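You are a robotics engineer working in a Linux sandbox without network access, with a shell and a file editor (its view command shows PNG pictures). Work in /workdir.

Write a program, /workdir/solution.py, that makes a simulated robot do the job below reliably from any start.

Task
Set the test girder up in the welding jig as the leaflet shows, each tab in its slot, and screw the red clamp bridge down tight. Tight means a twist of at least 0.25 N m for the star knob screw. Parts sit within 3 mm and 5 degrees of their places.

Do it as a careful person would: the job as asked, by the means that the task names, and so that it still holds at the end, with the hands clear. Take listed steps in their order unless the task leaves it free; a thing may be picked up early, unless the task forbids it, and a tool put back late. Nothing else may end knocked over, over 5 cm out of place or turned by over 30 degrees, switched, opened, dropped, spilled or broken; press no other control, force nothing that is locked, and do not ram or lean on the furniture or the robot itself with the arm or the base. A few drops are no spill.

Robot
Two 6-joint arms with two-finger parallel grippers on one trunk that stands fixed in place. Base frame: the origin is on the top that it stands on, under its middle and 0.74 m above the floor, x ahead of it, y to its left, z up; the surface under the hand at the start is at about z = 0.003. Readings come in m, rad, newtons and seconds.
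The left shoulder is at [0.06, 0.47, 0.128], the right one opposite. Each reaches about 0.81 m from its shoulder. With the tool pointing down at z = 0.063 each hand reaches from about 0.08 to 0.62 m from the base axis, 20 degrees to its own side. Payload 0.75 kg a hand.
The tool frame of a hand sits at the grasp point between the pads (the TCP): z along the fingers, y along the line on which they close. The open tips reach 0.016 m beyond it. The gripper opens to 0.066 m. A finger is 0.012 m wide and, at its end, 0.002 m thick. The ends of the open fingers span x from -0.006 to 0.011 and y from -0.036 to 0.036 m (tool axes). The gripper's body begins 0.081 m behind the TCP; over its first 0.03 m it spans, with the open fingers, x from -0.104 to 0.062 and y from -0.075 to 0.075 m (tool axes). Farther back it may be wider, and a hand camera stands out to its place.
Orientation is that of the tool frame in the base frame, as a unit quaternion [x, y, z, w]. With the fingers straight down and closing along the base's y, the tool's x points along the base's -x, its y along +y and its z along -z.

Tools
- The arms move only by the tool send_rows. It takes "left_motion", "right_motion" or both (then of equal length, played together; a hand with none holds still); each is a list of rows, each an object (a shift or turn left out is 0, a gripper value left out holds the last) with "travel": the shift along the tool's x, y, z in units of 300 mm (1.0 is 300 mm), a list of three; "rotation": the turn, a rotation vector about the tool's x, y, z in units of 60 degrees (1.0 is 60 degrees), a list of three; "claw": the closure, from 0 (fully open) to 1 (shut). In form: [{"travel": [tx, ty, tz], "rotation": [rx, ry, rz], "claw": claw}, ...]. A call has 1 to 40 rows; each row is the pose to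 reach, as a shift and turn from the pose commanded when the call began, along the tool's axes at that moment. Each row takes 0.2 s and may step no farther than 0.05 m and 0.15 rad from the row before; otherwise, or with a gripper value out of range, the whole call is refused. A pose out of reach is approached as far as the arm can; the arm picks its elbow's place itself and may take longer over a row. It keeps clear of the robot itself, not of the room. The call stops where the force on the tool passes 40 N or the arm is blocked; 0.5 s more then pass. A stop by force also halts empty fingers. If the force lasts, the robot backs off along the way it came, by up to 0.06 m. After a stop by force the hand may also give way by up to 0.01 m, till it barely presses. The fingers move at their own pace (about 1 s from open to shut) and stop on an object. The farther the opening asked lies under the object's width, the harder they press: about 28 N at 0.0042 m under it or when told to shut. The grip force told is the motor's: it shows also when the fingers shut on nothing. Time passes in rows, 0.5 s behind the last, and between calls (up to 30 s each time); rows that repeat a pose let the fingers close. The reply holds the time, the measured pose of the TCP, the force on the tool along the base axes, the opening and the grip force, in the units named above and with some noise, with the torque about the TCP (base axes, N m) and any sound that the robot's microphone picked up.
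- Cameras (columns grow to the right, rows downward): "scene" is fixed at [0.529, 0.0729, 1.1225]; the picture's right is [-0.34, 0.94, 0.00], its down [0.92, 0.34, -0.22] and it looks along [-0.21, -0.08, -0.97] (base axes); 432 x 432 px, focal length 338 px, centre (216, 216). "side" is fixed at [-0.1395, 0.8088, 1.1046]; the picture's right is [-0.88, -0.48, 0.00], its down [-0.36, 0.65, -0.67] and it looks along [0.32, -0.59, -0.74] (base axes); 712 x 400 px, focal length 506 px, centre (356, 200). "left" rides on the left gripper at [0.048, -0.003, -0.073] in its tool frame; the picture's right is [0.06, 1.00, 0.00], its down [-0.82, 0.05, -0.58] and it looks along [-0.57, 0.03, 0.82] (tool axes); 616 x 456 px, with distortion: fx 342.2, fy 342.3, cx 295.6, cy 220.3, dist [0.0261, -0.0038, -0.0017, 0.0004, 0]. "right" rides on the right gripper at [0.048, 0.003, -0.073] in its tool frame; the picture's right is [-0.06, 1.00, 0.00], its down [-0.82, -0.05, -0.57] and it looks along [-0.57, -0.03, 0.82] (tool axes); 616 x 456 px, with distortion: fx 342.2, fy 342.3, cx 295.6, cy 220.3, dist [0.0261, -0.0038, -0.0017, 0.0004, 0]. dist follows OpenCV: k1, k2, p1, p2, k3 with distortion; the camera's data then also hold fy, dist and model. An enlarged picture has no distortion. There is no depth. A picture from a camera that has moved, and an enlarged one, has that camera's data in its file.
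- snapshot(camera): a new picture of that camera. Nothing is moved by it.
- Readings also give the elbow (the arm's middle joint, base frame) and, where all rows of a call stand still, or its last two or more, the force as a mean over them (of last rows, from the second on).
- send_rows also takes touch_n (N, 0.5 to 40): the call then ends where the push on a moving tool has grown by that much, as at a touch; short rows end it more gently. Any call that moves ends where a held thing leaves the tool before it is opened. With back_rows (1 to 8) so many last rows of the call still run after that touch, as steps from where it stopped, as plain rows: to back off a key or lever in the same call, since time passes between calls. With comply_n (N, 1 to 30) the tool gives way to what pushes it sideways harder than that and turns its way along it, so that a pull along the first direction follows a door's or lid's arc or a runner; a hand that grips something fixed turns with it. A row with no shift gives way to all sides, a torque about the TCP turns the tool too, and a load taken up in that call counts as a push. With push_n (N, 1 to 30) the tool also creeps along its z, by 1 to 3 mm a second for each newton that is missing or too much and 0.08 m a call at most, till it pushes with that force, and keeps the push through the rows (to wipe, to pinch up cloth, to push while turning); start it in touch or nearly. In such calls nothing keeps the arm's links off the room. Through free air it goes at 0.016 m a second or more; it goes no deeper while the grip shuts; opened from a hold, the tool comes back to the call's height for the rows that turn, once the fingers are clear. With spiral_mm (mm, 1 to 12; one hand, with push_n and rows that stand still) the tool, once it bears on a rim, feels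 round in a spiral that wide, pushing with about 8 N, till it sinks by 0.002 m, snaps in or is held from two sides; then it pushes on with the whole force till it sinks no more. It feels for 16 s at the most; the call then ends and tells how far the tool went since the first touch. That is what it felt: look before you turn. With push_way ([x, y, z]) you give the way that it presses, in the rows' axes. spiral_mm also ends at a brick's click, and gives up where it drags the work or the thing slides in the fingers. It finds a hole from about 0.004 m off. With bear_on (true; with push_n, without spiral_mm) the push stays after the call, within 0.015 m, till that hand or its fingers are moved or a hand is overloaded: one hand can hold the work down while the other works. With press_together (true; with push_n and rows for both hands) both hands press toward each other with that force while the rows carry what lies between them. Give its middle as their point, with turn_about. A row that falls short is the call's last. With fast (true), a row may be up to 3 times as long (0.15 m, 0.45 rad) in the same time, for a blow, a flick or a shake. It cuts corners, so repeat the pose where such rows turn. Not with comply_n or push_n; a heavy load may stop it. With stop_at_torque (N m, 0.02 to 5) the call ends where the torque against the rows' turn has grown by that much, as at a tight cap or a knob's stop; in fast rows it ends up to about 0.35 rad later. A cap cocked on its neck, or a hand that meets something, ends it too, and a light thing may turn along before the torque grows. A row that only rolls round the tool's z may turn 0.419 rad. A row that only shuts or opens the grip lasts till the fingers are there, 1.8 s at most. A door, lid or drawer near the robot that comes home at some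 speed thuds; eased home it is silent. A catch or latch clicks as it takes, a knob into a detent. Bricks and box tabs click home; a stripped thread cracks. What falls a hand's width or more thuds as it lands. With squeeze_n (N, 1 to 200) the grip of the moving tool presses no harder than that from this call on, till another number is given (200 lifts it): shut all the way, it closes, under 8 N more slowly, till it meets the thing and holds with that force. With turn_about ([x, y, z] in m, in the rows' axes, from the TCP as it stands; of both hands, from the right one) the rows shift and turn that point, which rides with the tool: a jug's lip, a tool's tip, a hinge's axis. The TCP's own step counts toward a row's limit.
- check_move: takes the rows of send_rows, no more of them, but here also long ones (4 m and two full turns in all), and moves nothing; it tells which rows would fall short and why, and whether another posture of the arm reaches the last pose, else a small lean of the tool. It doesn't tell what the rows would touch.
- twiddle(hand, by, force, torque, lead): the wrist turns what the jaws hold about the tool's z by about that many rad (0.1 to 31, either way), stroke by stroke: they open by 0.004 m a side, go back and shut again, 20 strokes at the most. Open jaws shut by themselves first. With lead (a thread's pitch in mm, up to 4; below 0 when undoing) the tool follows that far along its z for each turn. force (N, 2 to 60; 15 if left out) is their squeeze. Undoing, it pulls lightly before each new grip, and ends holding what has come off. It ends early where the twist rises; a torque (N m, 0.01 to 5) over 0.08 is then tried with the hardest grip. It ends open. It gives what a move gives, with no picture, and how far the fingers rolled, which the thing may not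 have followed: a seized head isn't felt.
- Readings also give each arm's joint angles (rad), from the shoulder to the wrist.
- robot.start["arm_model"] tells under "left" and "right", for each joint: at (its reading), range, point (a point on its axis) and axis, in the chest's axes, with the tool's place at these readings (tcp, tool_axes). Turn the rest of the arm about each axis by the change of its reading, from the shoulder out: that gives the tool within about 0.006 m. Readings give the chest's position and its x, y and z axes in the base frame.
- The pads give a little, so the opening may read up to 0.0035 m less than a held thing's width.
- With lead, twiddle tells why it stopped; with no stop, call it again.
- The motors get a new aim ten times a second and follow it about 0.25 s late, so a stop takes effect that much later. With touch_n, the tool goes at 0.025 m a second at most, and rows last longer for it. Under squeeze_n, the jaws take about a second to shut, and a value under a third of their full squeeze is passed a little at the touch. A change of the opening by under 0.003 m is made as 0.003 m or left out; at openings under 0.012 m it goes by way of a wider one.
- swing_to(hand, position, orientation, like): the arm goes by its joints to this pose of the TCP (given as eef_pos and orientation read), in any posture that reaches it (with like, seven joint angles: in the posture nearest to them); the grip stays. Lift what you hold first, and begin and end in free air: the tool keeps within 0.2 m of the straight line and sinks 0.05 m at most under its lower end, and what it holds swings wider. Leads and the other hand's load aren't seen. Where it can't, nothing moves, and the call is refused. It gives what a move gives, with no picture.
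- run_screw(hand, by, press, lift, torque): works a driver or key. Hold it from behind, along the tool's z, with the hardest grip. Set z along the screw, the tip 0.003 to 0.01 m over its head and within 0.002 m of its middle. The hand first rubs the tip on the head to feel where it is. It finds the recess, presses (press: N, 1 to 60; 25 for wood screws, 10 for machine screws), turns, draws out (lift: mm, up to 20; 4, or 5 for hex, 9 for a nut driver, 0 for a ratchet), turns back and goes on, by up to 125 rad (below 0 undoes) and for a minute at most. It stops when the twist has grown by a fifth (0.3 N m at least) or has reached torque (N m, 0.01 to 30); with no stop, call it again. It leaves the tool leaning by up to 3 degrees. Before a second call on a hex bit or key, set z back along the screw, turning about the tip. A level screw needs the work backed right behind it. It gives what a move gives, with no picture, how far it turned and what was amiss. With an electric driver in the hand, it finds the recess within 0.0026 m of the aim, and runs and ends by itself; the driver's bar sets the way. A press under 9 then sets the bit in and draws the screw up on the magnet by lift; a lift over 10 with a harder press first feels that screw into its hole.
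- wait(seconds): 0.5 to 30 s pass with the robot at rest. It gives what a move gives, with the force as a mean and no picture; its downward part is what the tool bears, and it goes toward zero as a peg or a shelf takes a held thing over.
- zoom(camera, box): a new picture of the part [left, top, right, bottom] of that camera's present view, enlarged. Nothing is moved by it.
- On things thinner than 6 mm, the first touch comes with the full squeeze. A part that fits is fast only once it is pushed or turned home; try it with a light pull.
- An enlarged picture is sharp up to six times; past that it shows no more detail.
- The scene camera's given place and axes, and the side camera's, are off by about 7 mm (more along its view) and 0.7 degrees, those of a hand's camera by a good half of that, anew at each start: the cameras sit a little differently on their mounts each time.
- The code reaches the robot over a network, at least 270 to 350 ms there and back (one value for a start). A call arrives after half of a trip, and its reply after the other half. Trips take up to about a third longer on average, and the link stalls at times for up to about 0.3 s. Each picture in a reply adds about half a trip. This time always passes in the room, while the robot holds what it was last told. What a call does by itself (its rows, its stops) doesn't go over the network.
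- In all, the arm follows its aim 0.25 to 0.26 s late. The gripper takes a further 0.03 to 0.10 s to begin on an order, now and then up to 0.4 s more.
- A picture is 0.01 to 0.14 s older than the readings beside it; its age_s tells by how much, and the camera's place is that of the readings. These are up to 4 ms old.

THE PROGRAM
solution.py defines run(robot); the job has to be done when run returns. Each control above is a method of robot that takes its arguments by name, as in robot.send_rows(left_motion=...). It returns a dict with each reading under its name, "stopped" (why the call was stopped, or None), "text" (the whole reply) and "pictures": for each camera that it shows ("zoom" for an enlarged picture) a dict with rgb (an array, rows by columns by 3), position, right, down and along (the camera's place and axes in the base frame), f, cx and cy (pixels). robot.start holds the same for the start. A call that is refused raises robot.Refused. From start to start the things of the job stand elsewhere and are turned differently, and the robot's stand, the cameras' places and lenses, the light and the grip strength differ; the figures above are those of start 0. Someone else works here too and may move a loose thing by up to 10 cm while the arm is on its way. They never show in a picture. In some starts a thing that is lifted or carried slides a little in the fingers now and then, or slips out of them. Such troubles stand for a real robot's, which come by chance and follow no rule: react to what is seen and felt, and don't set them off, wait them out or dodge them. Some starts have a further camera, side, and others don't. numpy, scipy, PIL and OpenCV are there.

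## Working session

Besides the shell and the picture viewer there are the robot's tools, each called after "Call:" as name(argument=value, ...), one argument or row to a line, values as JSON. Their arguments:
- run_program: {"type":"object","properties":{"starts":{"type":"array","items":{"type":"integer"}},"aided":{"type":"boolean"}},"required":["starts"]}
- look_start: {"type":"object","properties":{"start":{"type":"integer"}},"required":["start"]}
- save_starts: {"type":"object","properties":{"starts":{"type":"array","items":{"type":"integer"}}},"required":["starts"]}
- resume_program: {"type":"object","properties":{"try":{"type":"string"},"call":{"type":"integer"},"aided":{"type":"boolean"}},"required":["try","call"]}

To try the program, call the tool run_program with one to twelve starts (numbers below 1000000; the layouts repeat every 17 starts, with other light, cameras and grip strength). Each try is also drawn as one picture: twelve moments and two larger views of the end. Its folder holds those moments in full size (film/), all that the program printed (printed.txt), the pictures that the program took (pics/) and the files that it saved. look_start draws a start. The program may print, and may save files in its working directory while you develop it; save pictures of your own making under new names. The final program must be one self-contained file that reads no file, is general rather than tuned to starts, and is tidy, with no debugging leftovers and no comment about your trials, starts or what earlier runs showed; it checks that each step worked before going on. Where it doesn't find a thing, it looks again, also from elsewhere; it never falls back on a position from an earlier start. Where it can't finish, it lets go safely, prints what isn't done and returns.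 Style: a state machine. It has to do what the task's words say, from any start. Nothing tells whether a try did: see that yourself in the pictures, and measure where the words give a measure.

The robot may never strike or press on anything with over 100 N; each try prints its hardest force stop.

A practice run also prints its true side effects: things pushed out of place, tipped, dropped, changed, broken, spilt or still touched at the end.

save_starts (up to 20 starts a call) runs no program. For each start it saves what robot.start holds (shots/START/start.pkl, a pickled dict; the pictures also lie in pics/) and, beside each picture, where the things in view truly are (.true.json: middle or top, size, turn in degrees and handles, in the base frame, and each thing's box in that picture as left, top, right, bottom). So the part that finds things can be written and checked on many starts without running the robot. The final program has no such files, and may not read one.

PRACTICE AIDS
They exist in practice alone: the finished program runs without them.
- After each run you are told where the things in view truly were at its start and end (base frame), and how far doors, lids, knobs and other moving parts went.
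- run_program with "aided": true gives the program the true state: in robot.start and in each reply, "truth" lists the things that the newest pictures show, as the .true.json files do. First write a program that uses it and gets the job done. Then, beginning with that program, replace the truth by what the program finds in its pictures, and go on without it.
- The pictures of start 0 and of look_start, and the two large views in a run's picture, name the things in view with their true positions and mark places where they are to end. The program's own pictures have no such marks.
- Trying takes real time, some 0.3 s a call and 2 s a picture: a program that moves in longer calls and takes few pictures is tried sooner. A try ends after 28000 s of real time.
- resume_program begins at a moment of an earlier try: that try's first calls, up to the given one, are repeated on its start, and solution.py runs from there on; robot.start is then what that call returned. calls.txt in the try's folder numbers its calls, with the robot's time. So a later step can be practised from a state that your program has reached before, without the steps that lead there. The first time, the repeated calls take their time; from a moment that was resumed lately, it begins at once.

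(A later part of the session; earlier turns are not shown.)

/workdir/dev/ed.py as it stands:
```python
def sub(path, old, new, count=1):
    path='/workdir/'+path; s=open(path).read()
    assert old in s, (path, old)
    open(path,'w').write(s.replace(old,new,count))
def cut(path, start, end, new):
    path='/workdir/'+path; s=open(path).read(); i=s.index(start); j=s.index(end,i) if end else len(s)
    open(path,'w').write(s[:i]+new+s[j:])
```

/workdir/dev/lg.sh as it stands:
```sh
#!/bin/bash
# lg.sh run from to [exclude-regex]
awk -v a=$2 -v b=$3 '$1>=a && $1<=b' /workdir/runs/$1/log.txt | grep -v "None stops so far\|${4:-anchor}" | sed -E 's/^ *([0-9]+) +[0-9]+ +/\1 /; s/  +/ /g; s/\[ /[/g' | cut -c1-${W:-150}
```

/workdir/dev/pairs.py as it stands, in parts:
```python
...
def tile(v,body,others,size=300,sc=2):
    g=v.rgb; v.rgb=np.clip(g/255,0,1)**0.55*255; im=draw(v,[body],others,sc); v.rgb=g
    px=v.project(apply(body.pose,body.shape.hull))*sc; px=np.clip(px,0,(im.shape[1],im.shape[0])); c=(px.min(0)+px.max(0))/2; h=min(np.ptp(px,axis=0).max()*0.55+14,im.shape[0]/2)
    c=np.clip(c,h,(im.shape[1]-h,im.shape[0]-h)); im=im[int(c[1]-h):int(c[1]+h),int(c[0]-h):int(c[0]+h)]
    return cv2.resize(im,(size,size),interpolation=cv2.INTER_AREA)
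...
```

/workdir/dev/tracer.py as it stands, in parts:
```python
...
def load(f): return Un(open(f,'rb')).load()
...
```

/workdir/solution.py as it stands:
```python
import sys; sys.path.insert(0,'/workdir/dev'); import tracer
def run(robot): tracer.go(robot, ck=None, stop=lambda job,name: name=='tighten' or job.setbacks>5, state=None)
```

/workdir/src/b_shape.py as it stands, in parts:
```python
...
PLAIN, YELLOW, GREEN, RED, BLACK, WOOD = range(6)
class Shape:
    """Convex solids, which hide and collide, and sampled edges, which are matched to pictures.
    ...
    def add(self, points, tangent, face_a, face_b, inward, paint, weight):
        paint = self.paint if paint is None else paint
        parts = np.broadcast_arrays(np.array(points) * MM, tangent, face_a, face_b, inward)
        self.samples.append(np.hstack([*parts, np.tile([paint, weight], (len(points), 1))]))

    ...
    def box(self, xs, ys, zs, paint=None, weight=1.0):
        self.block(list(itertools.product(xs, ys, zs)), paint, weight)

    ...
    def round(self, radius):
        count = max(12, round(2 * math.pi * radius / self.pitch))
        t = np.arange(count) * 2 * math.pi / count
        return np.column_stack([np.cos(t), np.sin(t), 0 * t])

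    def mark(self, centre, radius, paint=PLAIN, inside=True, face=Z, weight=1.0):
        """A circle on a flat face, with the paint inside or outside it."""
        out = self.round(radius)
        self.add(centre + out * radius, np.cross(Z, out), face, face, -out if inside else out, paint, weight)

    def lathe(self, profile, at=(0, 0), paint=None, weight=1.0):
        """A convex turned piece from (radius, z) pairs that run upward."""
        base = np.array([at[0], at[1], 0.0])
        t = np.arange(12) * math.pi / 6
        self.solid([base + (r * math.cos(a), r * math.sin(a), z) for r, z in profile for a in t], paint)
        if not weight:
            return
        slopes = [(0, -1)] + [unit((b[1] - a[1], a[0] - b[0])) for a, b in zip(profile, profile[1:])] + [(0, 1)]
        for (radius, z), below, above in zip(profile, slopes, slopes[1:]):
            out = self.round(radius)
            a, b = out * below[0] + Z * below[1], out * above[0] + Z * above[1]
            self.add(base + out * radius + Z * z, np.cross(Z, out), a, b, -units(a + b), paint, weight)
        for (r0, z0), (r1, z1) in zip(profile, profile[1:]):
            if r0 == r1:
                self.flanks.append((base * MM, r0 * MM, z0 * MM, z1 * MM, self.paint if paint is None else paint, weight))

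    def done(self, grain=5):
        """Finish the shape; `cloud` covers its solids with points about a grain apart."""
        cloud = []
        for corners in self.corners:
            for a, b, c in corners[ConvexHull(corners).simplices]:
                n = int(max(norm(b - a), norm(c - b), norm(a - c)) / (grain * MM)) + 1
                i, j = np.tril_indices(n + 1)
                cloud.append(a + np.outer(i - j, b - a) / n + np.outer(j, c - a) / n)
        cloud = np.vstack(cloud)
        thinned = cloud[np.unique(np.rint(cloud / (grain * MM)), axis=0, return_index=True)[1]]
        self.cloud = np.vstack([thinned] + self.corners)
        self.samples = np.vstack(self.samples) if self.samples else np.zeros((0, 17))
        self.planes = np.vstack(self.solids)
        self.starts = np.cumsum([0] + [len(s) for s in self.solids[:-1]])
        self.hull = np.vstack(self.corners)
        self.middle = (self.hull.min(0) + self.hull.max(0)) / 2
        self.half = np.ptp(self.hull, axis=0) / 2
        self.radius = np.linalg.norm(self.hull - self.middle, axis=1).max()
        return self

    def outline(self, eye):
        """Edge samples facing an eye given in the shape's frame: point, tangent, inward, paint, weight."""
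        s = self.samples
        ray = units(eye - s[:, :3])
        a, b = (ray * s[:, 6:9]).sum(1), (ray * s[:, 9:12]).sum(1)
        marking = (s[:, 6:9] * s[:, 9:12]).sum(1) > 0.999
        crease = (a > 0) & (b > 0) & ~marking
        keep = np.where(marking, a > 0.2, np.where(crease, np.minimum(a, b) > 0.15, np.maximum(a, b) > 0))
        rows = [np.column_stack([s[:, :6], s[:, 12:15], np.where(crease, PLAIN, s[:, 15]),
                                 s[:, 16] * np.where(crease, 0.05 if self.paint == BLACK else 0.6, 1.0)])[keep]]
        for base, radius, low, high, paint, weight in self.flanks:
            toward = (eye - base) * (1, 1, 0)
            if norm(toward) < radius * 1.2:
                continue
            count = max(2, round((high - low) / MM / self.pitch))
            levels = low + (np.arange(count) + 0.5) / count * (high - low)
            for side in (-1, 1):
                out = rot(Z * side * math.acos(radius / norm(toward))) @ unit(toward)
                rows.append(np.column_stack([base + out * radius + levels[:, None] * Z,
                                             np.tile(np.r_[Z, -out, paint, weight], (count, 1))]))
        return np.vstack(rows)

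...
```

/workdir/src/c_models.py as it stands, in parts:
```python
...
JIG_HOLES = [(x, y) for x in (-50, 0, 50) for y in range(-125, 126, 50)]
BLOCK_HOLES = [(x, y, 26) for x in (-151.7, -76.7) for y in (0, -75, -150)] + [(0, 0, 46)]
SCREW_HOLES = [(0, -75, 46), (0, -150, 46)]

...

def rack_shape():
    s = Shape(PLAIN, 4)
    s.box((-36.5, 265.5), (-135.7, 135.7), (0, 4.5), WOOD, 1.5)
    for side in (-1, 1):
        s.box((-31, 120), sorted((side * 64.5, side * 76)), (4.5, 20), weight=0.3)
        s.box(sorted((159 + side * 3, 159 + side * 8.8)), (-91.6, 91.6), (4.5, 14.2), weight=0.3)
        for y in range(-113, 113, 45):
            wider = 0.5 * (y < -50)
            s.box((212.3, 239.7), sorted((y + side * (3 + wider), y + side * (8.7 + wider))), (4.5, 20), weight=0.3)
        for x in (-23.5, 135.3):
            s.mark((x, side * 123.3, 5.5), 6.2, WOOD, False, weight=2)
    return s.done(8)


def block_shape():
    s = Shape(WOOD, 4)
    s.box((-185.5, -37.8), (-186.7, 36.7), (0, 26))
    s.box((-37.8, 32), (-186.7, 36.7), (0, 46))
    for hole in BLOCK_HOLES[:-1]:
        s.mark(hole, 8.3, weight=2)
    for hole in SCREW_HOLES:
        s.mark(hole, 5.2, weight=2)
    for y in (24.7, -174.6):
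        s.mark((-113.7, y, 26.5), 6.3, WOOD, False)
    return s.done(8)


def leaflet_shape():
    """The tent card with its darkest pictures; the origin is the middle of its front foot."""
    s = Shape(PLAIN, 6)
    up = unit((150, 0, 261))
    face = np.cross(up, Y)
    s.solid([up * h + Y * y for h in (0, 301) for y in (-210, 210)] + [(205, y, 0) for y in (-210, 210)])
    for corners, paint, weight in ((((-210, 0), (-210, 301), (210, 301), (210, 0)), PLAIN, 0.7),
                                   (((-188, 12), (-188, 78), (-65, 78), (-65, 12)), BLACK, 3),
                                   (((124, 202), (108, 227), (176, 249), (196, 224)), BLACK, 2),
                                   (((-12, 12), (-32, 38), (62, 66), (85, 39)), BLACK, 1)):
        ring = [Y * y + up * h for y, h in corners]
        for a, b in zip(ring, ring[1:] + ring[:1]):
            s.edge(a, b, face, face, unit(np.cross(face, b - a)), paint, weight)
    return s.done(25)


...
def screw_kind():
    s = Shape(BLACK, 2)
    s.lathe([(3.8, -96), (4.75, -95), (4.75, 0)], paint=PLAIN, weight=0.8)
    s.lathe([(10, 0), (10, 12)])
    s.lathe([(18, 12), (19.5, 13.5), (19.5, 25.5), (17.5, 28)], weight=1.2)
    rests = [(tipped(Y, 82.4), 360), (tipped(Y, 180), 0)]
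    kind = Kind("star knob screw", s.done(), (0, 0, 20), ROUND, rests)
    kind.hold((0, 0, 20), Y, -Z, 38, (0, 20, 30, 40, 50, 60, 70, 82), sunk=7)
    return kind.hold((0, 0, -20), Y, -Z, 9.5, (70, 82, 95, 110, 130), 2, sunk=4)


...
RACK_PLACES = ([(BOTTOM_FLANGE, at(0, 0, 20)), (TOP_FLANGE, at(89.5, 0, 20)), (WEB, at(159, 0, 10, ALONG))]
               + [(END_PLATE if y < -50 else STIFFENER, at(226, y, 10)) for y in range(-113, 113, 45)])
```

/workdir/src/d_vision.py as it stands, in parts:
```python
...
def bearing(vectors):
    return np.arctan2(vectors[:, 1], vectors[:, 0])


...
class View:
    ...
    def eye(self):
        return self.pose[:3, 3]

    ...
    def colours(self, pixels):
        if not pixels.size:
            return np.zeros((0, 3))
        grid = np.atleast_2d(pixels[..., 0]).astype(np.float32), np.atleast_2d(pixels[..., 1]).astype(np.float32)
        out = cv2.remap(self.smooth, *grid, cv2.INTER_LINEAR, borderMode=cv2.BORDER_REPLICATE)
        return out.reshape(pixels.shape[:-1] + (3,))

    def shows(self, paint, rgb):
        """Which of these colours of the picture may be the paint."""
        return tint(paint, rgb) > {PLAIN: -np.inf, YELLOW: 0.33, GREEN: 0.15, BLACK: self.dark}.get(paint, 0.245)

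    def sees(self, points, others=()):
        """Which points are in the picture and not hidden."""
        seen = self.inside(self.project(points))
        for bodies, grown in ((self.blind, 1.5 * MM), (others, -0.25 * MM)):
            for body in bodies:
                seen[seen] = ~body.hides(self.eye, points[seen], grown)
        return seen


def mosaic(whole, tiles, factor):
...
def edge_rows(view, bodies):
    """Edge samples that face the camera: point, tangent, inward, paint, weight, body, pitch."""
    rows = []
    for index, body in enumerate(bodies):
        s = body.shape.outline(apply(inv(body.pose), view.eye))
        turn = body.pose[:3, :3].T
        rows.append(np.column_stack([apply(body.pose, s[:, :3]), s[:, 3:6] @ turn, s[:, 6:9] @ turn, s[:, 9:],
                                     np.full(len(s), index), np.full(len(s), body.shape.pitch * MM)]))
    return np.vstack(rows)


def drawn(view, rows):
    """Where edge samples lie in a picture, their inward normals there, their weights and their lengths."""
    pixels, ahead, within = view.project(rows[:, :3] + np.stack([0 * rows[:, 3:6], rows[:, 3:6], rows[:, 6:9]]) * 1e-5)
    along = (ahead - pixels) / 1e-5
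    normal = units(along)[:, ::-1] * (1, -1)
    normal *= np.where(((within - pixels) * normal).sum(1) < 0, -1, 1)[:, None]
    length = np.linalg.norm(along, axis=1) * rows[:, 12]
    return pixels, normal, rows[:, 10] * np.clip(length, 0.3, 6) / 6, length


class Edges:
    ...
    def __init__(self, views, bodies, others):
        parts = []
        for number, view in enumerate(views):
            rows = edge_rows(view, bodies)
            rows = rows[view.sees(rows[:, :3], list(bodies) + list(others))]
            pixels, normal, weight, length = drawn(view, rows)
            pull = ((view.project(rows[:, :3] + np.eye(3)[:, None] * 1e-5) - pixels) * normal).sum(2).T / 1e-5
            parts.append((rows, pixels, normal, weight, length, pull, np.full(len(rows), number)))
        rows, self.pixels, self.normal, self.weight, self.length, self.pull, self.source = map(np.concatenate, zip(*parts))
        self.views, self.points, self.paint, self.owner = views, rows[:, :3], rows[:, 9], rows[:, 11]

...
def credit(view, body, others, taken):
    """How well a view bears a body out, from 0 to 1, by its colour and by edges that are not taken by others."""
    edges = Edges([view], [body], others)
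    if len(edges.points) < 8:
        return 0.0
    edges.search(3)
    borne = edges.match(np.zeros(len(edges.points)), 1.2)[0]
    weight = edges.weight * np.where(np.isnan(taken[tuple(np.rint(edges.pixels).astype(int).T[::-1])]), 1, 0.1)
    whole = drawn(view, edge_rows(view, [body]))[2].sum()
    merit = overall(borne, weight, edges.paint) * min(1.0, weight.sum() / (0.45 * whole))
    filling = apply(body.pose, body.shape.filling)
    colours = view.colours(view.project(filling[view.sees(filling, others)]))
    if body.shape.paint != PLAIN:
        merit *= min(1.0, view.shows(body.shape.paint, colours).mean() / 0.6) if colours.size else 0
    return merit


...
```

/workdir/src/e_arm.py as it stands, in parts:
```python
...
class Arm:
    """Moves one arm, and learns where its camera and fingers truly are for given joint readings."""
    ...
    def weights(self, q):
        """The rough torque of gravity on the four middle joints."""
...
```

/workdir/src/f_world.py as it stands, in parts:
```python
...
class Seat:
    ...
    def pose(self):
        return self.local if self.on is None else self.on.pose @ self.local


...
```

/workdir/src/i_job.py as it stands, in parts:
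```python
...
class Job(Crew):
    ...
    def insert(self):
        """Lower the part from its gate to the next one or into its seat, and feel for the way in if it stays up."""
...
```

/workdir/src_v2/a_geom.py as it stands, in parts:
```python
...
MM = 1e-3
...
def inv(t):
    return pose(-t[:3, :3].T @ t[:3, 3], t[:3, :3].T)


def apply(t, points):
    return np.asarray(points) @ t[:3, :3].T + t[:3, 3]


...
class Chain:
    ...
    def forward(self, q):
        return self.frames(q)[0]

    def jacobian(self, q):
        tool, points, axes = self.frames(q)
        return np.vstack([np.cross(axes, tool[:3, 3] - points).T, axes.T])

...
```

```bash
cd /workdir; python - <<'E'
import numpy as np
np.set_printoptions(precision=2,suppress=True,linewidth=200)
L=[l.split() for l in open('runs/017_start56/lead.txt')]
F=[l for l in open('runs/017_start56/log.txt') if '  follow' in l]
for l,f in zip(L,F):
    n=int(f.split()[0])
    if l[0]=='right' and 60<n<262:
        D=np.array([float(v) for v in l[2:]])
        print(n,l[1][:4],D[:3],D[4],' '.join('%s%4.0f%s'%('v^'[int(h)],v*1e3,' ' if m else '?') for v,h,m in zip(D[6:12],D[12:18],D[18:])),'n'+f.split()[4],f[f.index('miss'):f.index(']')+1])
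E
```

```text
64 stop [ 0.   -0.06  2.26] 0.9465 v   8? v -26  v -12  v -22? ^   4  v  15  n1 miss [-1.6  0.3 -2.7]
66 stop [1.02 0.61 1.1 ] 1.4014 ^   1  ^  11  v -14  ^  -4? v   0  v  -4? n2 miss [-2.3  2.6  0.6]
70 stop [1.01 0.65 1.11] 1.3876 ^   3  ^   6  ^  11  v  -5  v -13  v  -2  n3 miss [ 3.  -1.5  0.6]
71 stop [1.01 0.64 1.13] 1.3648 ^   2  ^   4  ^  -3  v  -1  v   2  v  -0  n3 miss [ 1.  -1.4 -4.9]
72 stop [1.01 0.64 1.12] 1.3757 ^   3  ^   2  ^   4  v  -4  v  -3  v  -2  n3 miss [ 0.8 -0.3 -1.3]
75 stop [1.01 0.64 1.11] 1.3777 ^   1  ^   6  ^   9  v  -0  v  -6  v  -3  n3 miss [0.7 0.7 2.5]
76 stop [1.01 0.64 1.12] 1.3717 ^   5? ^   8  ^   3  v  -1  v  -2  v  -1  n3 miss [ 1.5 -0.8  0.7]
77 stop [1.01 0.64 1.11] 1.3805 ^   4  ^   6  ^  10  v  -5? v  -9  v  -3  n3 miss [0.1 0.1 1.3]
90 - [1.01 0.63 1.07] 1.4343 ^   2? v -32  v  -4  v  -2  ^  -1  v  -1  n2 miss [0.  0.8 0.3]
93 - [ 0.6  -0.6   2.31] 1.4605 v   4  v  -5  ^  11  ^  -5  ^  -1  ^   9  n1 miss [-1.5  0.8  5.3]
96 - [ 0.62 -0.34  2.43] 1.0442 ^   5  ^  23  ^   4  v -12  v  -6  v   3  n1 miss [-2.5 -0.8 -3.3]
99 - [ 0.62 -0.28  2.48] 0.9371 ^   2  ^  16  ^   4  ^  -7  v  -1  v   1  n3 miss [-0.6  0.7 -2.3]
104 stop [ 0.61 -0.29  2.48] 0.9361 v   0? v  -8  v -12  v -10  ^   3  v   6  n1 miss [-0.3  0.1  1. ]
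106 stop [1.04 0.38 1.51] 1.2487 ^   4  ^  11  ^  11  ^  -1  v -11  v   4  n3 miss [ 1.4 -0.7 -3.6]
110 stop [1.05 0.39 1.55] 1.1804 ^   4  ^  14  ^   1  v  -5  v   1  v  -6? n3 miss [ 0.3 -0.6 -1.4]
121 - [1.06 0.39 1.5 ] 1.2568 ^   1  v -22  v -11  v  -1  ^   2  v  -3? n2 miss [-0.6 -0.1 -3.6]
124 - [-1.1  -0.18  1.72] 1.624 v  12  v -36  ^  -3  v -20  ^   2  v  12  n1 miss [-0.3 -0.  -6.9]
141 - [ 0.84 -0.04  1.97] 0.6266 ^  12  ^  18  ^   2  ^  -7  v  -9  v  11  n1 miss [-0.  -0.5 10.8]
159 - [0.78 0.26 1.45] 1.2248 v  -1  ^  18  v -18  v -10  ^   9  ^   6  n1 miss [-3.3  3.3 -1. ]
161 - [0.72 0.59 1.2 ] 1.1678 v   2  ^   5  v  -0  ^  -9  v  -5  v   2  n1 miss [ 3.1  2.3 -1.3]
164 - [0.73 0.61 1.23] 1.1213 ^   5  ^  12  ^   4  ^  -6  v  -5  v   3  n3 miss [-2.3 -0.2 -0.6]
165 - [0.73 0.62 1.22] 1.1297 ^   4  ^   7  ^   9  ^  -7  v -13  v   2  n3 miss [-2.   0.2 -1.4]
166 - [0.72 0.61 1.23] 1.112 ^   5  ^  13  ^  -0  ^  -7  v   1  v   2  n3 miss [-0.4 -0.  -0.2]
171 stop [0.73 0.63 1.18] 1.172 ^   4? v -39  v  -5  ^  -7? ^  -4  v  -1? n2 miss [-2.  -0.7 -4.1]
174 stop [1.15 0.35 1.53] 1.0957 ^   3  v -32  ^  14  ^   4  v -11  v  -9  n3 miss [2.1 1.6 5.3]
179 stop [1.15 0.39 1.57] 1.0426 ^   1  ^  11  ^   5  ^   8  v  -4  v  -6  n3 miss [-0.7 -1.4 -3. ]
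180 stop [1.15 0.38 1.57] 1.044 ^   1  ^  14  ^   1  ^   6  v  -2  v  -4  n3 miss [-0.9 -1.  -0.9]
181 stop [1.14 0.39 1.56] 1.05 ^   4  ^  11  ^   4  ^   3  v  -6  v  -4  n3 miss [ 0.2 -0.8 -1. ]
192 - [1.14 0.33 1.54] 1.1095 v  -5  v -23  v  -7  v   6  ^  -1  ^  -6  n2 miss [0.4 0.6 5.5]
195 - [0.43 0.5  0.98] 1.4639 v   5  ^   0  v  -3  v -18  ^   1  ^  10  n1 miss [ 2.4  0.  -7.1]
198 - [0.42 0.81 0.82] 1.1695 ^   6  ^   9  ^   2  ^  -8  v  -6  v   1  n2 miss [-2.2  1.5  1.5]
201 - [0.42 0.89 0.76] 1.1598 ^   7  ^   7  v  -9  v -21? v  -9  ^  11? n3 miss [-1.5  0.5 -1.4]
206 stop [0.43 0.94 0.68] 1.1967 ^   4  v -35? v -20  v -15  ^   4  ^   2  n1 miss [ -2.5   0.5 -10.2]
207 stop [0.42 0.94 0.66] 1.2081 v   0  v -38  v  -8  ^ -10  ^  -3  v  -5  n1 miss [ 0.6  0.1 -0.6]
211 stop [1.19 0.88 0.64] 1.3908 ^   5  ^   0  ^   1  ^   8  ^  -5  v   2  n2 miss [ 3.5 -1.8 -0.8]
215 stop [1.18 0.86 0.77] 1.2629 ^   3  ^ -18  ^   7  ^  10  v  -8  v  -6  n3 miss [ 0.   1.2 -8.9]
216 stop [1.18 0.84 0.77] 1.2722 ^   4  ^  -4? ^  16  ^   7  v -14  v  -3  n3 miss [0.1 1.7 9. ]
217 stop [1.18 0.84 0.78] 1.2622 ^   3  ^  -2? ^  10  ^   8  v  -7  v  -4  n3 miss [-0.2  1.4  5.2]
220 stop [1.18 0.84 0.78] 1.2619 ^   2  ^   0  ^   8  ^   9  v  -6  v  -5  n3 miss [0.  0.6 3.6]
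221 stop [1.18 0.84 0.78] 1.2592 ^   2  ^   1  ^   2  ^   9  v  -1  v  -4  n3 miss [-0.5  0.2  0.7]
237 - [1.16 0.78 0.82] 1.2879 v  -3  v -40  v   5  v   5  ^  -2  v  -6? n2 miss [0.5 1.3 1.6]
240 - [ 1.19 -0.61  2.3 ] 1.4501 ^   4  v   2  ^   9  v  -2  ^  -2  ^   9  n1 miss [-2.  -1.9  6.6]
243 - [ 0.93 -0.85  2.82] 0.756 v  -2  v  -2  ^  10  ^   6  v  -1  v  -6  n2 miss [1.4 0.8 0.6]
246 - [ 1.01 -0.69  2.86] 0.5923 ^   1  ^  17  ^   4  ^  -3  v   1  v   5  n3 miss [-2.4 -1.9 -4.9]
247 - [ 1.   -0.71  2.85] 0.5979 ^   4  ^  19  ^   3  ^  -7  v  -3  v   7  n3 miss [-1.2 -1.  -1.4]
252 stop [ 1.06 -0.69  2.84] 0.5501 v  -3? v   6  v -16  v  -1  ^   6  ^   3  n1 miss [-0.8 -3.4 -1.6]
255 stop [1.17 1.   0.5 ] 1.1765 ^   5  ^  -2  v   4  v  -1  ^ -12  ^   6  n2 miss [  0.6  -1.5 -14.3]
259 stop [1.17 1.   0.58] 1.0905 ^   2  v -41  ^  18  ^   4  v  -8  v  -8  n3 miss [ -0.6   0.3 -17.6]
260 stop [1.17 0.98 0.58] 1.0987 ^   0  v -48  ^  15  ^  11? v -11  v -11  n3 miss [-0.7 -0.8 -8.9]
261 stop [1.17 0.98 0.56] 1.1195 ^   4  v -56? ^  38  ^   6  v -32  v  -9  n3 miss [ 0.9 -1.  -2.3]
```

```bash
cd /workdir; cat > dev/fric.py <<'E'
import sys,glob; sys.path[:0]=['/workdir/src']
from e_arm import *
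import pickle
np.set_printoptions(precision=0,suppress=True,linewidth=200)
st=pickle.load(open(glob.glob('shots/*/start.pkl')[0],'rb'))
class R: start=st
A=Arm(R,'left')
L=[l.split() for f in sorted(glob.glob('runs/01[4567]_*/lead.txt')) for l in open(f)]
D=np.array([[float(v) for v in l[2:]] for l in L]); print(len(D))
q,lead,head,moved=D[:,:6],D[:,6:12]*1e3,D[:,12:18],D[:,18:]
W=np.array([A.weights(x) for x in q])
for j,k,bins in((0,0,(0,4,7,11)),(1,0,(-2,2,4,6,7,8,9,11)),(2,1,(0,3,3.7,4,5)),(3,2,(-1,-.3,0,.3,1)),(4,3,(-1,-.2,.1,.4,1)),(5,0,(-3,11))):
  for a,b in zip(bins,bins[1:]):
    o=[]
    for h in(0,1):
        m=(moved[:,j]>0)&(head[:,j]==h)&(W[:,k]>=a)&(W[:,k]<b)
        o.append('%3d %s'%(m.sum(),np.percentile(lead[m,j],(15,50,85)) if m.any() else ''))
    print(j,a,b,*o)
E
python dev/fric.py
```

```text
1681
0 0 4 134 [-7.  7. 20.] 126 [-14.  -1.  11.]
0 4 7 326 [-8. -1.  5.] 161 [-5.  2.  9.]
0 7 11 481 [-5. -1.  2.] 171 [0. 3. 6.]
1 -2 2  39 [-16.  -5.   6.]  24 [12. 17. 26.]
1 2 4 146 [-37. -19.  -6.]  75 [ 5. 10. 18.]
1 4 6 108 [-48. -27. -16.] 221 [-17.   7.  14.]
1 6 7  74 [-47. -34. -22.] 176 [-9.  4. 12.]
1 7 8  82 [-49. -30. -19.] 313 [-17.   5.  17.]
1 8 9  64 [-49. -39. -27.] 166 [-8.  5. 13.]
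1 9 11  50 [-45. -33. -25.]  72 [-14.  -2.  13.]
2 0 3  14 [-16. -13.  -9.]  44 [-4.  2.  6.]
2 3 3.7 268 [-21. -12.  -3.] 695 [-4.  4. 11.]
2 3.7 4 234 [-25. -12.  -2.] 287 [-11.   3.  12.]
2 4 5  35 [-39.  -9.   4.]  85 [-13.   2.  14.]
3 -1 -0.3  21 [-9. -5. -0.]  81 [-10.  -3.   7.]
3 -0.3 0 148 [-23.  -5.   1.] 320 [-13.   1.   8.]
3 0 0.3 581 [-16.  -4.   8.] 211 [-11.  -0.  16.]
3 0.3 1  63 [-15.  -7.  -1.]  12 [-18. -11.   2.]
4 -1 -0.2  34 [-6.  1.  6.]  33 [-2.  4. 10.]
4 -0.2 0.1 808 [-9. -2.  4.] 397 [-1.  6. 12.]
4 0.1 0.4 254 [-14.  -6.   2.] 105 [-10.   1.   9.]
4 0.4 1  36 [-11.  -5.   4.]   0 
5 -3 11 842 [-8. -1. 10.] 599 [-6.  4. 16.]
```

```bash
cd /workdir; cat > dev/fric2.py <<'E'
import sys,glob; sys.path[:0]=['/workdir/src']
from e_arm import *
import pickle
np.set_printoptions(precision=1,suppress=True,linewidth=200)
st=pickle.load(open(glob.glob('shots/*/start.pkl')[0],'rb'))
class R: start=st
AR={h:Arm(R,h) for h in HANDS}
allr=[]
for f in sorted(glob.glob('runs/01[67]_*/lead.txt')):
    L=[l.split() for l in open(f)]; lg=[l for l in open(f.replace('lead','log'))]
    F=[int(l.split()[0]) for l in lg if '  follow' in l]
    for hand in HANDS:
        A=AR[hand]
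        stops=[int(l.split()[0]) for l in lg if 'call send_rows' in l and ('push_n' in l or 'stopped' in l) and ('(%s hand'%hand in l or 'push_n' in l)]+[9999]
        D=np.array([[float(v) for v in l[2:]] for l,n in zip(L,F) if l[0]==hand and n<stops[0]])
        if len(D)<40: continue
        rows=[];y=[];js=[]
        for d in D:
            q,lead,head,moved=d[:6],d[6:12]*1e3,d[12:18],d[18:]
            J=np.linalg.inv(A.chain.jacobian(q)); p=A.chain.forward(q)[:3,3]
            M=np.eye(6); M[:3,3:]=np.cross(np.eye(3),p-(0.3,0,0.2)).T; G=J@M; W=A.weights(q)
            for j in range(6):
                if moved[j]:
                    r=np.zeros(6+12+4); r[:6]=G[j]; r[6+2*j+int(head[j])]=1
                    if j==1: r[18+int(head[j])]=W[0]-6
                    if j==4: r[20+int(head[j])]=W[3]
                    rows.append(r);y.append(lead[j]);js.append(j)
        X_,y,js=np.array(rows),np.array(y),np.array(js); wt=np.ones(len(y))
        for _ in range(8):
            c=np.linalg.lstsq(np.vstack([X_*wt[:,None],0.03*np.eye(22)]),np.r_[y*wt,np.zeros(22)],rcond=None)[0]; r=y-X_@c; wt=1/np.sqrt(1+(r/3)**2)
        print(f[5:16],hand[0],len(D),'E',c[:6],'L',c[6:18].round(),'S',c[18:],'res',np.array([np.median(np.abs(r[js==j])) for j in range(6)]),np.array([np.percentile(np.abs(r[js==j]),90) for j in range(6)]).round())
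E
python dev/fric2.py | sed -E 's/  +/ /g'; grep -l "swing_to" -r runs/*/calls.txt | head
```

```text
017_start56 l 41 E [ 0.6 0.1 -7. 4.6 18.6 -0.1] L [ -2. 3. -44. -7. -15. -1. -4. 1. -4. 6. -2. 1.] S [ -6. -1.5 -1.9 -14.7] res [2.2 2.2 3.6 2.8 5.2 3.4] [ 7. 10. 10. 8. 10. 11.]
017_start56 r 63 E [ 0.2 0.6 -9.8 -17.8 10.7 1. ] L [ -2. 3. -38. -4. -11. 3. -2. 3. -7. -1. -2. 3.] S [ -4.7 -2.4 -1.9 -11.1] res [1.4 2.3 3.3 2.3 2.4 1.9] [3. 7. 9. 5. 7. 6.]
017_start58 l 150 E [ 0.4 0.1 -5.4 6.1 12.2 -1.5] L [ -3. 1. -41. -4. -10. 5. -1. 3. -6. 1. -2. 1.] S [-4.3 -2.4 -4.2 2.3] res [1.5 3.3 3.1 1.8 2.9 2.1] [ 4. 12. 10. 4. 8. 7.]
017_start58 r 123 E [ 0.1 0.8 -11. -19.3 12.2 0.4] L [ -2. 3. -36. -3. -13. 1. -2. 3. -5. 2. -2. 3.] S [-4.4 -2.3 -4.1 -3.3] res [1.6 3.2 3.9 1.7 3.6 2.4] [ 5. 11. 15. 5. 8. 8.]
runs/016_start36/calls.txt
```

```bash
cd /workdir; grep -n -B2 -A2 "swing_to" runs/016_start36/calls.txt | head -20; grep -rn "swing_to" dev/*.py src*/*.py | head -5; head -30 runs/016_start36/printed.txt | cut -c1-200; grep -h "stopped in row" runs/017_start53/log.txt | cut -c1-600 | head -2
```

```text
73-73 173.9 s send_rows
74-74 178.1 s send_rows
75:75 179.3 s swing_to
76:76 180.5 s swing_to
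77:77 181.7 s swing_to
78:78 182.9 s swing_to
79:79 184.1 s swing_to
80:80 185.3 s swing_to
81:81 186.5 s swing_to
82:82 187.7 s swing_to
83:83 188.8 s swing_to
84:84 190.0 s swing_to
85:85 191.2 s swing_to
86:86 192.3 s swing_to
87:87 193.5 s swing_to
88:88 194.6 s swing_to
89:89 195.8 s swing_to
90:90 197.0 s swing_to
91-91 198.9 s wait
92-92 200.8 s wait
 317   906    call send_rows {'push_n': 7, 'push_way': [0.65, 0.0, 0.76], 'spiral_mm': 2.5} stopped in row 3 (right hand): the force on the tool passed its limit at 40 N (the readings are from after the stop); the commanded pose is now the measured one the right tool went since the first touch: [0.0001, 0.0005, -0.0006] | stops so far: 1, the hardest at 40 N | stopped in row 3 (right hand): the force on the tool passed its limit at 40 N (the readings are from after the stop); the commanded pose is now the measured one
```

```bash
cd /workdir; ls runs/016_start36 runs/ | head -70 | tr '\n' ' '; sed -n 60,110p runs/016_start36/calls.txt | awk '{print $1,$4}' | tr '\n' ' '; W=200 dev/lg.sh 016_start36 70 95 zzz | head -30
```

```text
runs/: 002_start3 003_start3 004_start3 005_start3 006_start3 007_start3 008_start17 008_start18 008_start19 008_start20 009_start20 010_start21 010_start22 010_start23 010_start24 010_start25 010_start26 010_start27 010_start28 010_start29 010_start30 010_start31 010_start32 011_start19 012_start19 013_start19 014_start19 015_start36 015_start39 015_start41 015_start47 016_start36 017_start53 017_start56 017_start58 017_start64  runs/016_start36: calls.txt ck film film.png fit lead.txt log.txt out.txt pics printed.txt solution.py 60 send_rows 61 send_rows 62 send_rows 63 send_rows 64 send_rows 65 send_rows 66 send_rows 67 send_rows 68 send_rows 69 send_rows 70 send_rows 71 send_rows 72 send_rows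 73 send_rows 74 send_rows 75 swing_to 76 swing_to 77 swing_to 78 swing_to 79 swing_to 80 swing_to 81 swing_to 82 swing_to 83 swing_to 84 swing_to 85 swing_to 86 swing_to 87 swing_to 88 swing_to 89 swing_to 90 swing_to 91 wait 92 wait 93 wait 94 wait 95 wait 96 wait 97 wait 98 wait 99 wait 100 wait 75 call swing_to {'hand': 'right', 'position': [0.33, -0.05, 0.16], 'orientation': [-0.43, 0.91, 0.01, 0.0]} None 
76 call swing_to {'hand': 'right', 'position': [0.33, -0.05, 0.14], 'orientation': [-0.43, 0.91, 0.01, 0.0]} None 
77 call swing_to {'hand': 'right', 'position': [0.33, -0.05, 0.16], 'orientation': [-0.43, 0.91, 0.01, 0.0]} None 
78 call swing_to {'hand': 'right', 'position': [0.33, -0.05, 0.14], 'orientation': [-0.43, 0.91, 0.01, 0.0]} None 
79 call swing_to {'hand': 'right', 'position': [0.33, -0.05, 0.16], 'orientation': [-0.43, 0.91, 0.01, 0.0]} None 
80 call swing_to {'hand': 'right', 'position': [0.33, -0.05, 0.14], 'orientation': [-0.43, 0.91, 0.01, 0.0]} None 
81 call swing_to {'hand': 'right', 'position': [0.33, -0.05, 0.16], 'orientation': [-0.43, 0.91, 0.01, 0.0]} None 
82 call swing_to {'hand': 'right', 'position': [0.33, -0.05, 0.14], 'orientation': [-0.43, 0.91, 0.01, 0.0]} None 
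83 call swing_to {'hand': 'right', 'position': [0.33, -0.05, 0.16], 'orientation': [-0.43, 0.91, 0.01, 0.0]} None 
84 call swing_to {'hand': 'right', 'position': [0.33, -0.05, 0.14], 'orientation': [-0.43, 0.91, 0.01, 0.0]} None 
85 call swing_to {'hand': 'right', 'position': [0.33, -0.05, 0.16], 'orientation': [-0.43, 0.91, 0.01, 0.0]} None 
86 call swing_to {'hand': 'right', 'position': [0.33, -0.05, 0.14], 'orientation': [-0.43, 0.91, 0.01, 0.0]} None 
87 call swing_to {'hand': 'right', 'position': [0.33, -0.05, 0.16], 'orientation': [-0.43, 0.91, 0.01, 0.0]} None 
88 call swing_to {'hand': 'right', 'position': [0.33, -0.05, 0.14], 'orientation': [-0.43, 0.91, 0.01, 0.0]} None 
89 call swing_to {'hand': 'right', 'position': [0.33, -0.05, 0.16], 'orientation': [-0.43, 0.91, 0.01, 0.0]} None 
90 call swing_to {'hand': 'right', 'position': [0.33, -0.05, 0.14], 'orientation': [-0.43, 0.91, 0.01, 0.0]} None 
91 call wait {'seconds': 1} None 
92 call wait {'seconds': 1} None 
93 call wait {'seconds': 1} None 
94 call wait {'seconds': 1} None 
95 call wait {'seconds': 1} None 
```

```bash
cd /workdir; cat runs/016_start36/solution.py | head -50; cat runs/016_start36/out.txt | cut -c1-170 | head -50
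```

```text
import sys; sys.path.insert(0,'/workdir/dev')
from tracer import *
import tracer
def run(robot):
    f=open('out.txt','w'); job,_=begin(robot); a=job.arms[1]; B=tracer.BOT
    T=pose([0.327,-0.054,0.14],rot(Z*50*DEG)@rot(Y*math.pi)); q=a.chain.inverse(T); a.follow([q]); a.follow([q])
    def series(tag,fn,n):
        out=[]
        for k in range(n):
            r=fn(k); a.read(r); out.append(mm(np.array(r['right_eef_pos'])-T[:3,3]))
        out=np.array(out); print(tag,'sd',out.std(0),' '.join('%.1f,%.1f,%.1f'%tuple(o) for o in out),file=f,flush=True)
    row=lambda z=0,x=0:{'travel':[x/300,0,z/300],'rotation':[0,0,0]}
    series('wait',lambda k:B.wait(seconds=0.5),10)
    series('still1',lambda k:B.send_rows(right_motion=[row()]),10)
    series('wait',lambda k:B.wait(seconds=1),10)
    series('still5',lambda k:B.send_rows(right_motion=[row()]*5),8)
    series('updown',lambda k:B.send_rows(right_motion=[row(-8),row(-16),row(-16),row(-8),row(),row()]),10)
    series('updownslow',lambda k:B.send_rows(right_motion=[row(-8),row(-16),row(-16)]+[row(-16+i) for i in range(1,17)]),8)
    series('updowntouch',lambda k:B.send_rows(right_motion=[row(-8),row(-16),row(-16),row(-8),row(),row()],touch_n=35),8)
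    def dither(k):
        return B.send_rows(right_motion=[row(-8),row(-16),row(-16),row(-8),row()]+[row(s*m,s*m) for m in (5,4,3,2,1) for s in (1,-1)]+[row()])
    series('dither',dither,8)
    P=a.chain.forward(a.command); U=shifted(P,Z*0.016)
    def sw(k):
        for t in (U,P): r=B.swing_to(hand='right',position=t[:3,3].tolist(),orientation=Rotation.from_matrix(t[:3,:3]).as_quat().tolist())
        return r
    series('swing',sw,8)
    series('wait',lambda k:B.wait(seconds=1),10)
wait sd [0.27 0.17 0.14] 3.4,1.0,-0.6 3.6,1.1,-0.5 3.7,1.2,-0.3 3.8,1.3,-0.3 3.9,1.4,-0.3 4.0,1.4,-0.3 4.1,1.5,-0.3 4.1,1.5,-0.4 4.2,1.5,-0.5 4.3,1.5,-0.7
still1 sd [0.04 0.09 0.18] 4.3,1.6,-0.7 4.3,1.6,-0.8 4.4,1.6,-0.9 4.4,1.6,-1.0 4.4,1.6,-1.1 4.4,1.6,-1.1 4.4,1.6,-1.2 4.4,1.4,-1.1 4.4,1.4,-1.2 4.4,1.4,-1.3
wait sd [0.03 0.13 0.27] 4.4,1.4,-1.4 4.4,1.4,-1.5 4.4,1.4,-1.6 4.4,1.7,-1.6 4.4,1.7,-1.7 4.4,1.7,-1.8 4.4,1.7,-1.9 4.4,1.7,-2.0 4.4,1.7,-2.1 4.5,1.6,-2.3
still5 sd [0.1  0.05 0.24] 4.5,1.6,-2.4 4.5,1.6,-2.5 4.5,1.6,-2.6 4.5,1.6,-2.7 4.5,1.6,-2.8 4.3,1.5,-3.0 4.3,1.5,-3.0 4.3,1.5,-3.1
updown sd [0.59 0.61 1.94] 5.4,3.1,0.0 5.5,3.1,0.9 5.1,3.2,-0.4 6.4,3.8,2.3 6.0,4.0,2.0 4.2,2.6,-3.5 5.6,4.8,4.1 5.1,4.2,1.7 4.9,3.8,-0.4 4.9,3.8,0.1
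updownslow sd [0.2  0.26 0.59] 5.5,4.4,0.5 5.3,4.2,0.5 5.8,4.8,0.6 5.3,4.0,-0.9 5.5,4.2,-0.6 5.8,4.6,0.5 5.8,4.3,0.0 5.7,4.0,-0.7
updowntouch sd [0.62 0.42 0.9 ] 5.8,4.1,-1.7 6.3,4.5,-0.6 5.4,5.2,-0.2 5.0,4.6,-2.0 5.1,4.4,-1.3 4.8,4.8,-2.1 4.7,4.7,-2.3 4.2,3.7,-3.2
dither sd [0.48 0.42 0.93] 4.2,4.0,-3.2 4.2,3.4,-4.4 4.2,3.1,-5.5 4.6,4.0,-4.2 4.8,4.1,-2.4 4.9,4.1,-4.0 5.5,3.0,-4.1 5.3,3.7,-5.2
swing sd [0.21 0.29 0.46] 3.5,4.5,-4.9 3.6,4.4,-5.0 3.7,4.3,-5.0 3.7,4.0,-5.7 3.9,3.7,-6.0 3.8,3.7,-5.9 4.1,3.9,-5.5 4.1,3.9,-6.1
wait sd [0.13 0.24 0.56] 3.7,3.6,-7.1 3.6,3.5,-7.5 3.6,3.3,-7.8 3.5,3.2,-8.0 3.4,3.2,-8.3 3.4,3.0,-8.4 3.4,3.0,-8.5 3.4,2.9,-8.7 3.3,2.9,-8.8 3.3,2.9,-8.9
```

```bash
cd /workdir; cp -r src src_v3; cat > /tmp/e1.py <<'E'
import sys; sys.path.insert(0,'/workdir/dev')
from ed import *
# ---- shapes: pitch per sample
B='src/b_shape.py'
sub(B,"np.tile([paint, weight], (len(points), 1))","np.tile([paint, weight, self.pitch * MM], (len(points), 1))")
sub(B,"""                self.flanks.append((base * MM, r0 * MM, z0 * MM, z1 * MM, self.paint if paint is None else paint, weight))""",
"""                look = (self.paint if paint is None else paint, weight, self.pitch * MM)
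                self.flanks.append((base * MM, r0 * MM, z0 * MM, z1 * MM, *look))""")
sub(B,"np.zeros((0, 17))","np.zeros((0, 18))")
sub(B,"point, tangent, inward, paint, weight.","point, tangent, inward, paint, weight, pitch.")
sub(B,"""s[:, 16] * np.where(crease, 0.05 if self.paint == BLACK else 0.6, 1.0)])[keep]]
        for base, radius, low, high, paint, weight in self.flanks:""","""s[:, 16] * np.where(crease, 0.05 if self.paint == BLACK else 0.6, 1.0), s[:, 17]])[keep]]
        for base, radius, low, high, paint, weight, pitch in self.flanks:""")
sub(B,"round((high - low) / MM / self.pitch))","round((high - low) / pitch))")
sub(B,"np.r_[Z, -out, paint, weight]","np.r_[Z, -out, paint, weight, pitch]")
V='src/d_vision.py'
sub(V,"paint, weight, body, pitch.","paint, weight, pitch.")
cut(V,"    for index, body in enumerate(bodies):\n        s = body.shape.outline","    return np.vstack(rows)","""    for body in bodies:
        s = body.shape.outline(apply(inv(body.pose), view.eye))
        turn = body.pose[:3, :3].T
        rows.append(np.column_stack([apply(body.pose, s[:, :3]), s[:, 3:6] @ turn, s[:, 6:9] @ turn, s[:, 9:]]))
""")
sub(V,"* rows[:, 12]","* rows[:, 11]")
sub(V,"self.views, self.points, self.paint, self.owner = views, rows[:, :3], rows[:, 9], rows[:, 11]","self.views, self.points, self.paint = views, rows[:, :3], rows[:, 9]")
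sub(V,"""        merit *= min(1.0, view.shows(body.shape.paint, colours).mean() / 0.6) if colours.size else 0
    return merit""","""        return merit * min(1.0, view.shows(body.shape.paint, colours).mean() / 0.6) if colours.size else 0
    doubled = np.exp(2j * bearing(edges.normal))
    crosswise = weight * ((doubled / (weight @ doubled)).real < 0)
    return min(merit, 1.3 * (crosswise @ borne) / (crosswise.sum() + 1))""")
# ---- models
M='src/c_models.py'
cut(M,"def rack_shape","def leaflet_shape",'''def rack_shape():
    s = Shape(PLAIN, 4)
    s.box((-36.1, 263.7), (-135.1, 135.1), (0, 10), WOOD, 1.5)
    for side in (-1, 1):
        s.box((-32, 121.5), sorted((side * 64.3, side * 75.9)), (10, 20))
        s.box(sorted((159 + side * 3.5, 159 + side * 10.8)), (-90, 90), (10, 22))
        for y in RACK_ROW:
            wider = 0.5 * (y < -50)
            s.box((212, 239.7), sorted((y + side * (3.25 + wider), y + side * (9 + wider))), (10, 22))
        for x in (-24.1, 133.6):
            s.mark((x, side * 123.15, 11), 6, WOOD, False, weight=2)
    return s.done(8)


def block_shape():
    s = Shape(WOOD, 4)
    s.box((-186, -38), (-187.2, 36.1), (0, 26))
    s.box((-38, 32), (-187.2, 36.1), (0, 46))
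    for hole in BLOCK_HOLES[:-1]:
        s.mark(hole, 8, weight=2)
    for hole in SCREW_HOLES:
        s.mark(hole, 4.8, weight=2)
    for y in (24.2, -174.8):
        s.mark((-114, y, 26.5), 6.5, WOOD, False)
    return s.done(8)


''')
sub(M,"for x in (-151.7, -76.7) for y in (0, -75, -150)]","for x in (-152, -77) for y in (-0.5, -75.5, -150.5)]")
sub(M,"SCREW_HOLES = [(0, -75, 46), (0, -150, 46)]","SCREW_HOLES = [(0, -76, 46), (0, -151, 46)]\nRACK_ROW = np.arange(-112.5, 113, 45)")
sub(M,"for y in range(-113, 113, 45)])","for y in RACK_ROW])")
sub(M,"""    s.lathe([(3.8, -96), (4.75, -95), (4.75, 0)], paint=PLAIN, weight=0.8)
    s.lathe([(10, 0), (10, 12)])
""","""    s.lathe([(3.8, -96), (4.75, -95), (4.75, 0)], paint=PLAIN, weight=0.8)
    s.lathe([(10, 0), (10, 12)])
    s.pitch = 6  # The knob's lobes are not modelled, so its outline must not count more from near by.
""")
E
python /tmp/e1.py; cat dev/blockfit.py | head -40; grep -n "owner\|rows\[:, 1[12]\]" dev/*.py | head
```

```text
from show import *
from util import bundle
P=dict(x0=-185.5,x1=-37.8,x2=32,y0=-186.7,y1=36.7,h1=26,h2=46,hx0=-151.7,hx1=-76.7,hr=8.3,sr=5.2,mx=-113.7,my0=24.7,my1=-174.6,mz=26.5,mr=6.3,ox=452.,oy=-199.,hy=0.,sy=-75.)
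def block(P):
    g=type('g',(),P); s=Shape(WOOD,4)
    s.box((g.x0,g.x1),(g.y0,g.y1),(0,g.h1)); s.box((g.x1,g.x2),(g.y0,g.y1),(0,g.h2))
    for x in(g.hx0,g.hx1):
        for y in(0,-75,-150): s.mark((x,y+g.hy,g.h1),g.hr,weight=2)
    for y in(0,-75): s.mark((0,y+g.sy,g.h2),g.sr,weight=2)
    for y in(g.my0,g.my1): s.mark((g.mx,y,g.mz),g.mr,WOOD,False)
    s.planes=np.vstack(s.solids); s.samples=np.vstack(s.samples); s.starts=np.cumsum([0]+[len(x) for x in s.solids[:-1]]); s.hull=np.vstack(s.corners)
    s.middle=(s.hull.min(0)+s.hull.max(0))/2; s.half=np.ptp(s.hull,axis=0)/2; s.radius=np.linalg.norm(s.hull-s.middle,axis=1).max()
    return s
J=Body(JIG,at(278,50,30)); V=[]
for run in('017_start58','017_start53'):
  for f in sorted(glob.glob(f'/workdir/runs/{run}/fit/*_anchor.pkl')):
    d=load(f); v=d['view']
    if v.eye[2]>0.6: continue
    allb=d['bodies']+d['others']; jig=[o for o in allb if o.name=='jig'][0]; T=J.pose@inv(jig.pose); v.pose=T@v.pose
    for b in v.blind: b.pose=T@b.pose
    B=Body(BLOCK,at(452,-199))
    a,b=[v.sees(edge_rows(v,[x])[:,:3]).mean() for x in(B,J)]
    if a>0.45 and b>0.3:
        _,w=view_of(run,f); w.pose,w.blind=v.pose,v.blind+[Body(o.shape,T@o.pose) for o in allb if hasattr(o,'kind') and not o.seat]; w.rgb=w.rgb.astype(np.uint8)
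        w.parts=[J]+[Body(o.shape,T@o.pose) for o in allb if getattr(o,'seat',None)]; V.append(w)
print(len(V)); V=V[::max(1,len(V)//22)]
build=lambda P:[Body(block(P),at(452,-199))]
bundle(build,P,[k for k in P if k not in('ox','oy')],V,rounds=6,cov=spread(1,0.3),reach=(6,5,4,4,3,3))
ims=[]
for v in V[::len(V)//4][:4]:
    v.rgb=v.rgb.astype(np.float32); ims.append(draw(v,build(P)+v.parts,[],2))
mont(ims,'/tmp/s.png',2,None,list('abcd'))
im=cv2.imread('/tmp/s.png'); cv2.imwrite('/tmp/s.png',cv2.resize(im,None,fx=0.6,fy=0.6,interpolation=cv2.INTER_AREA))
```

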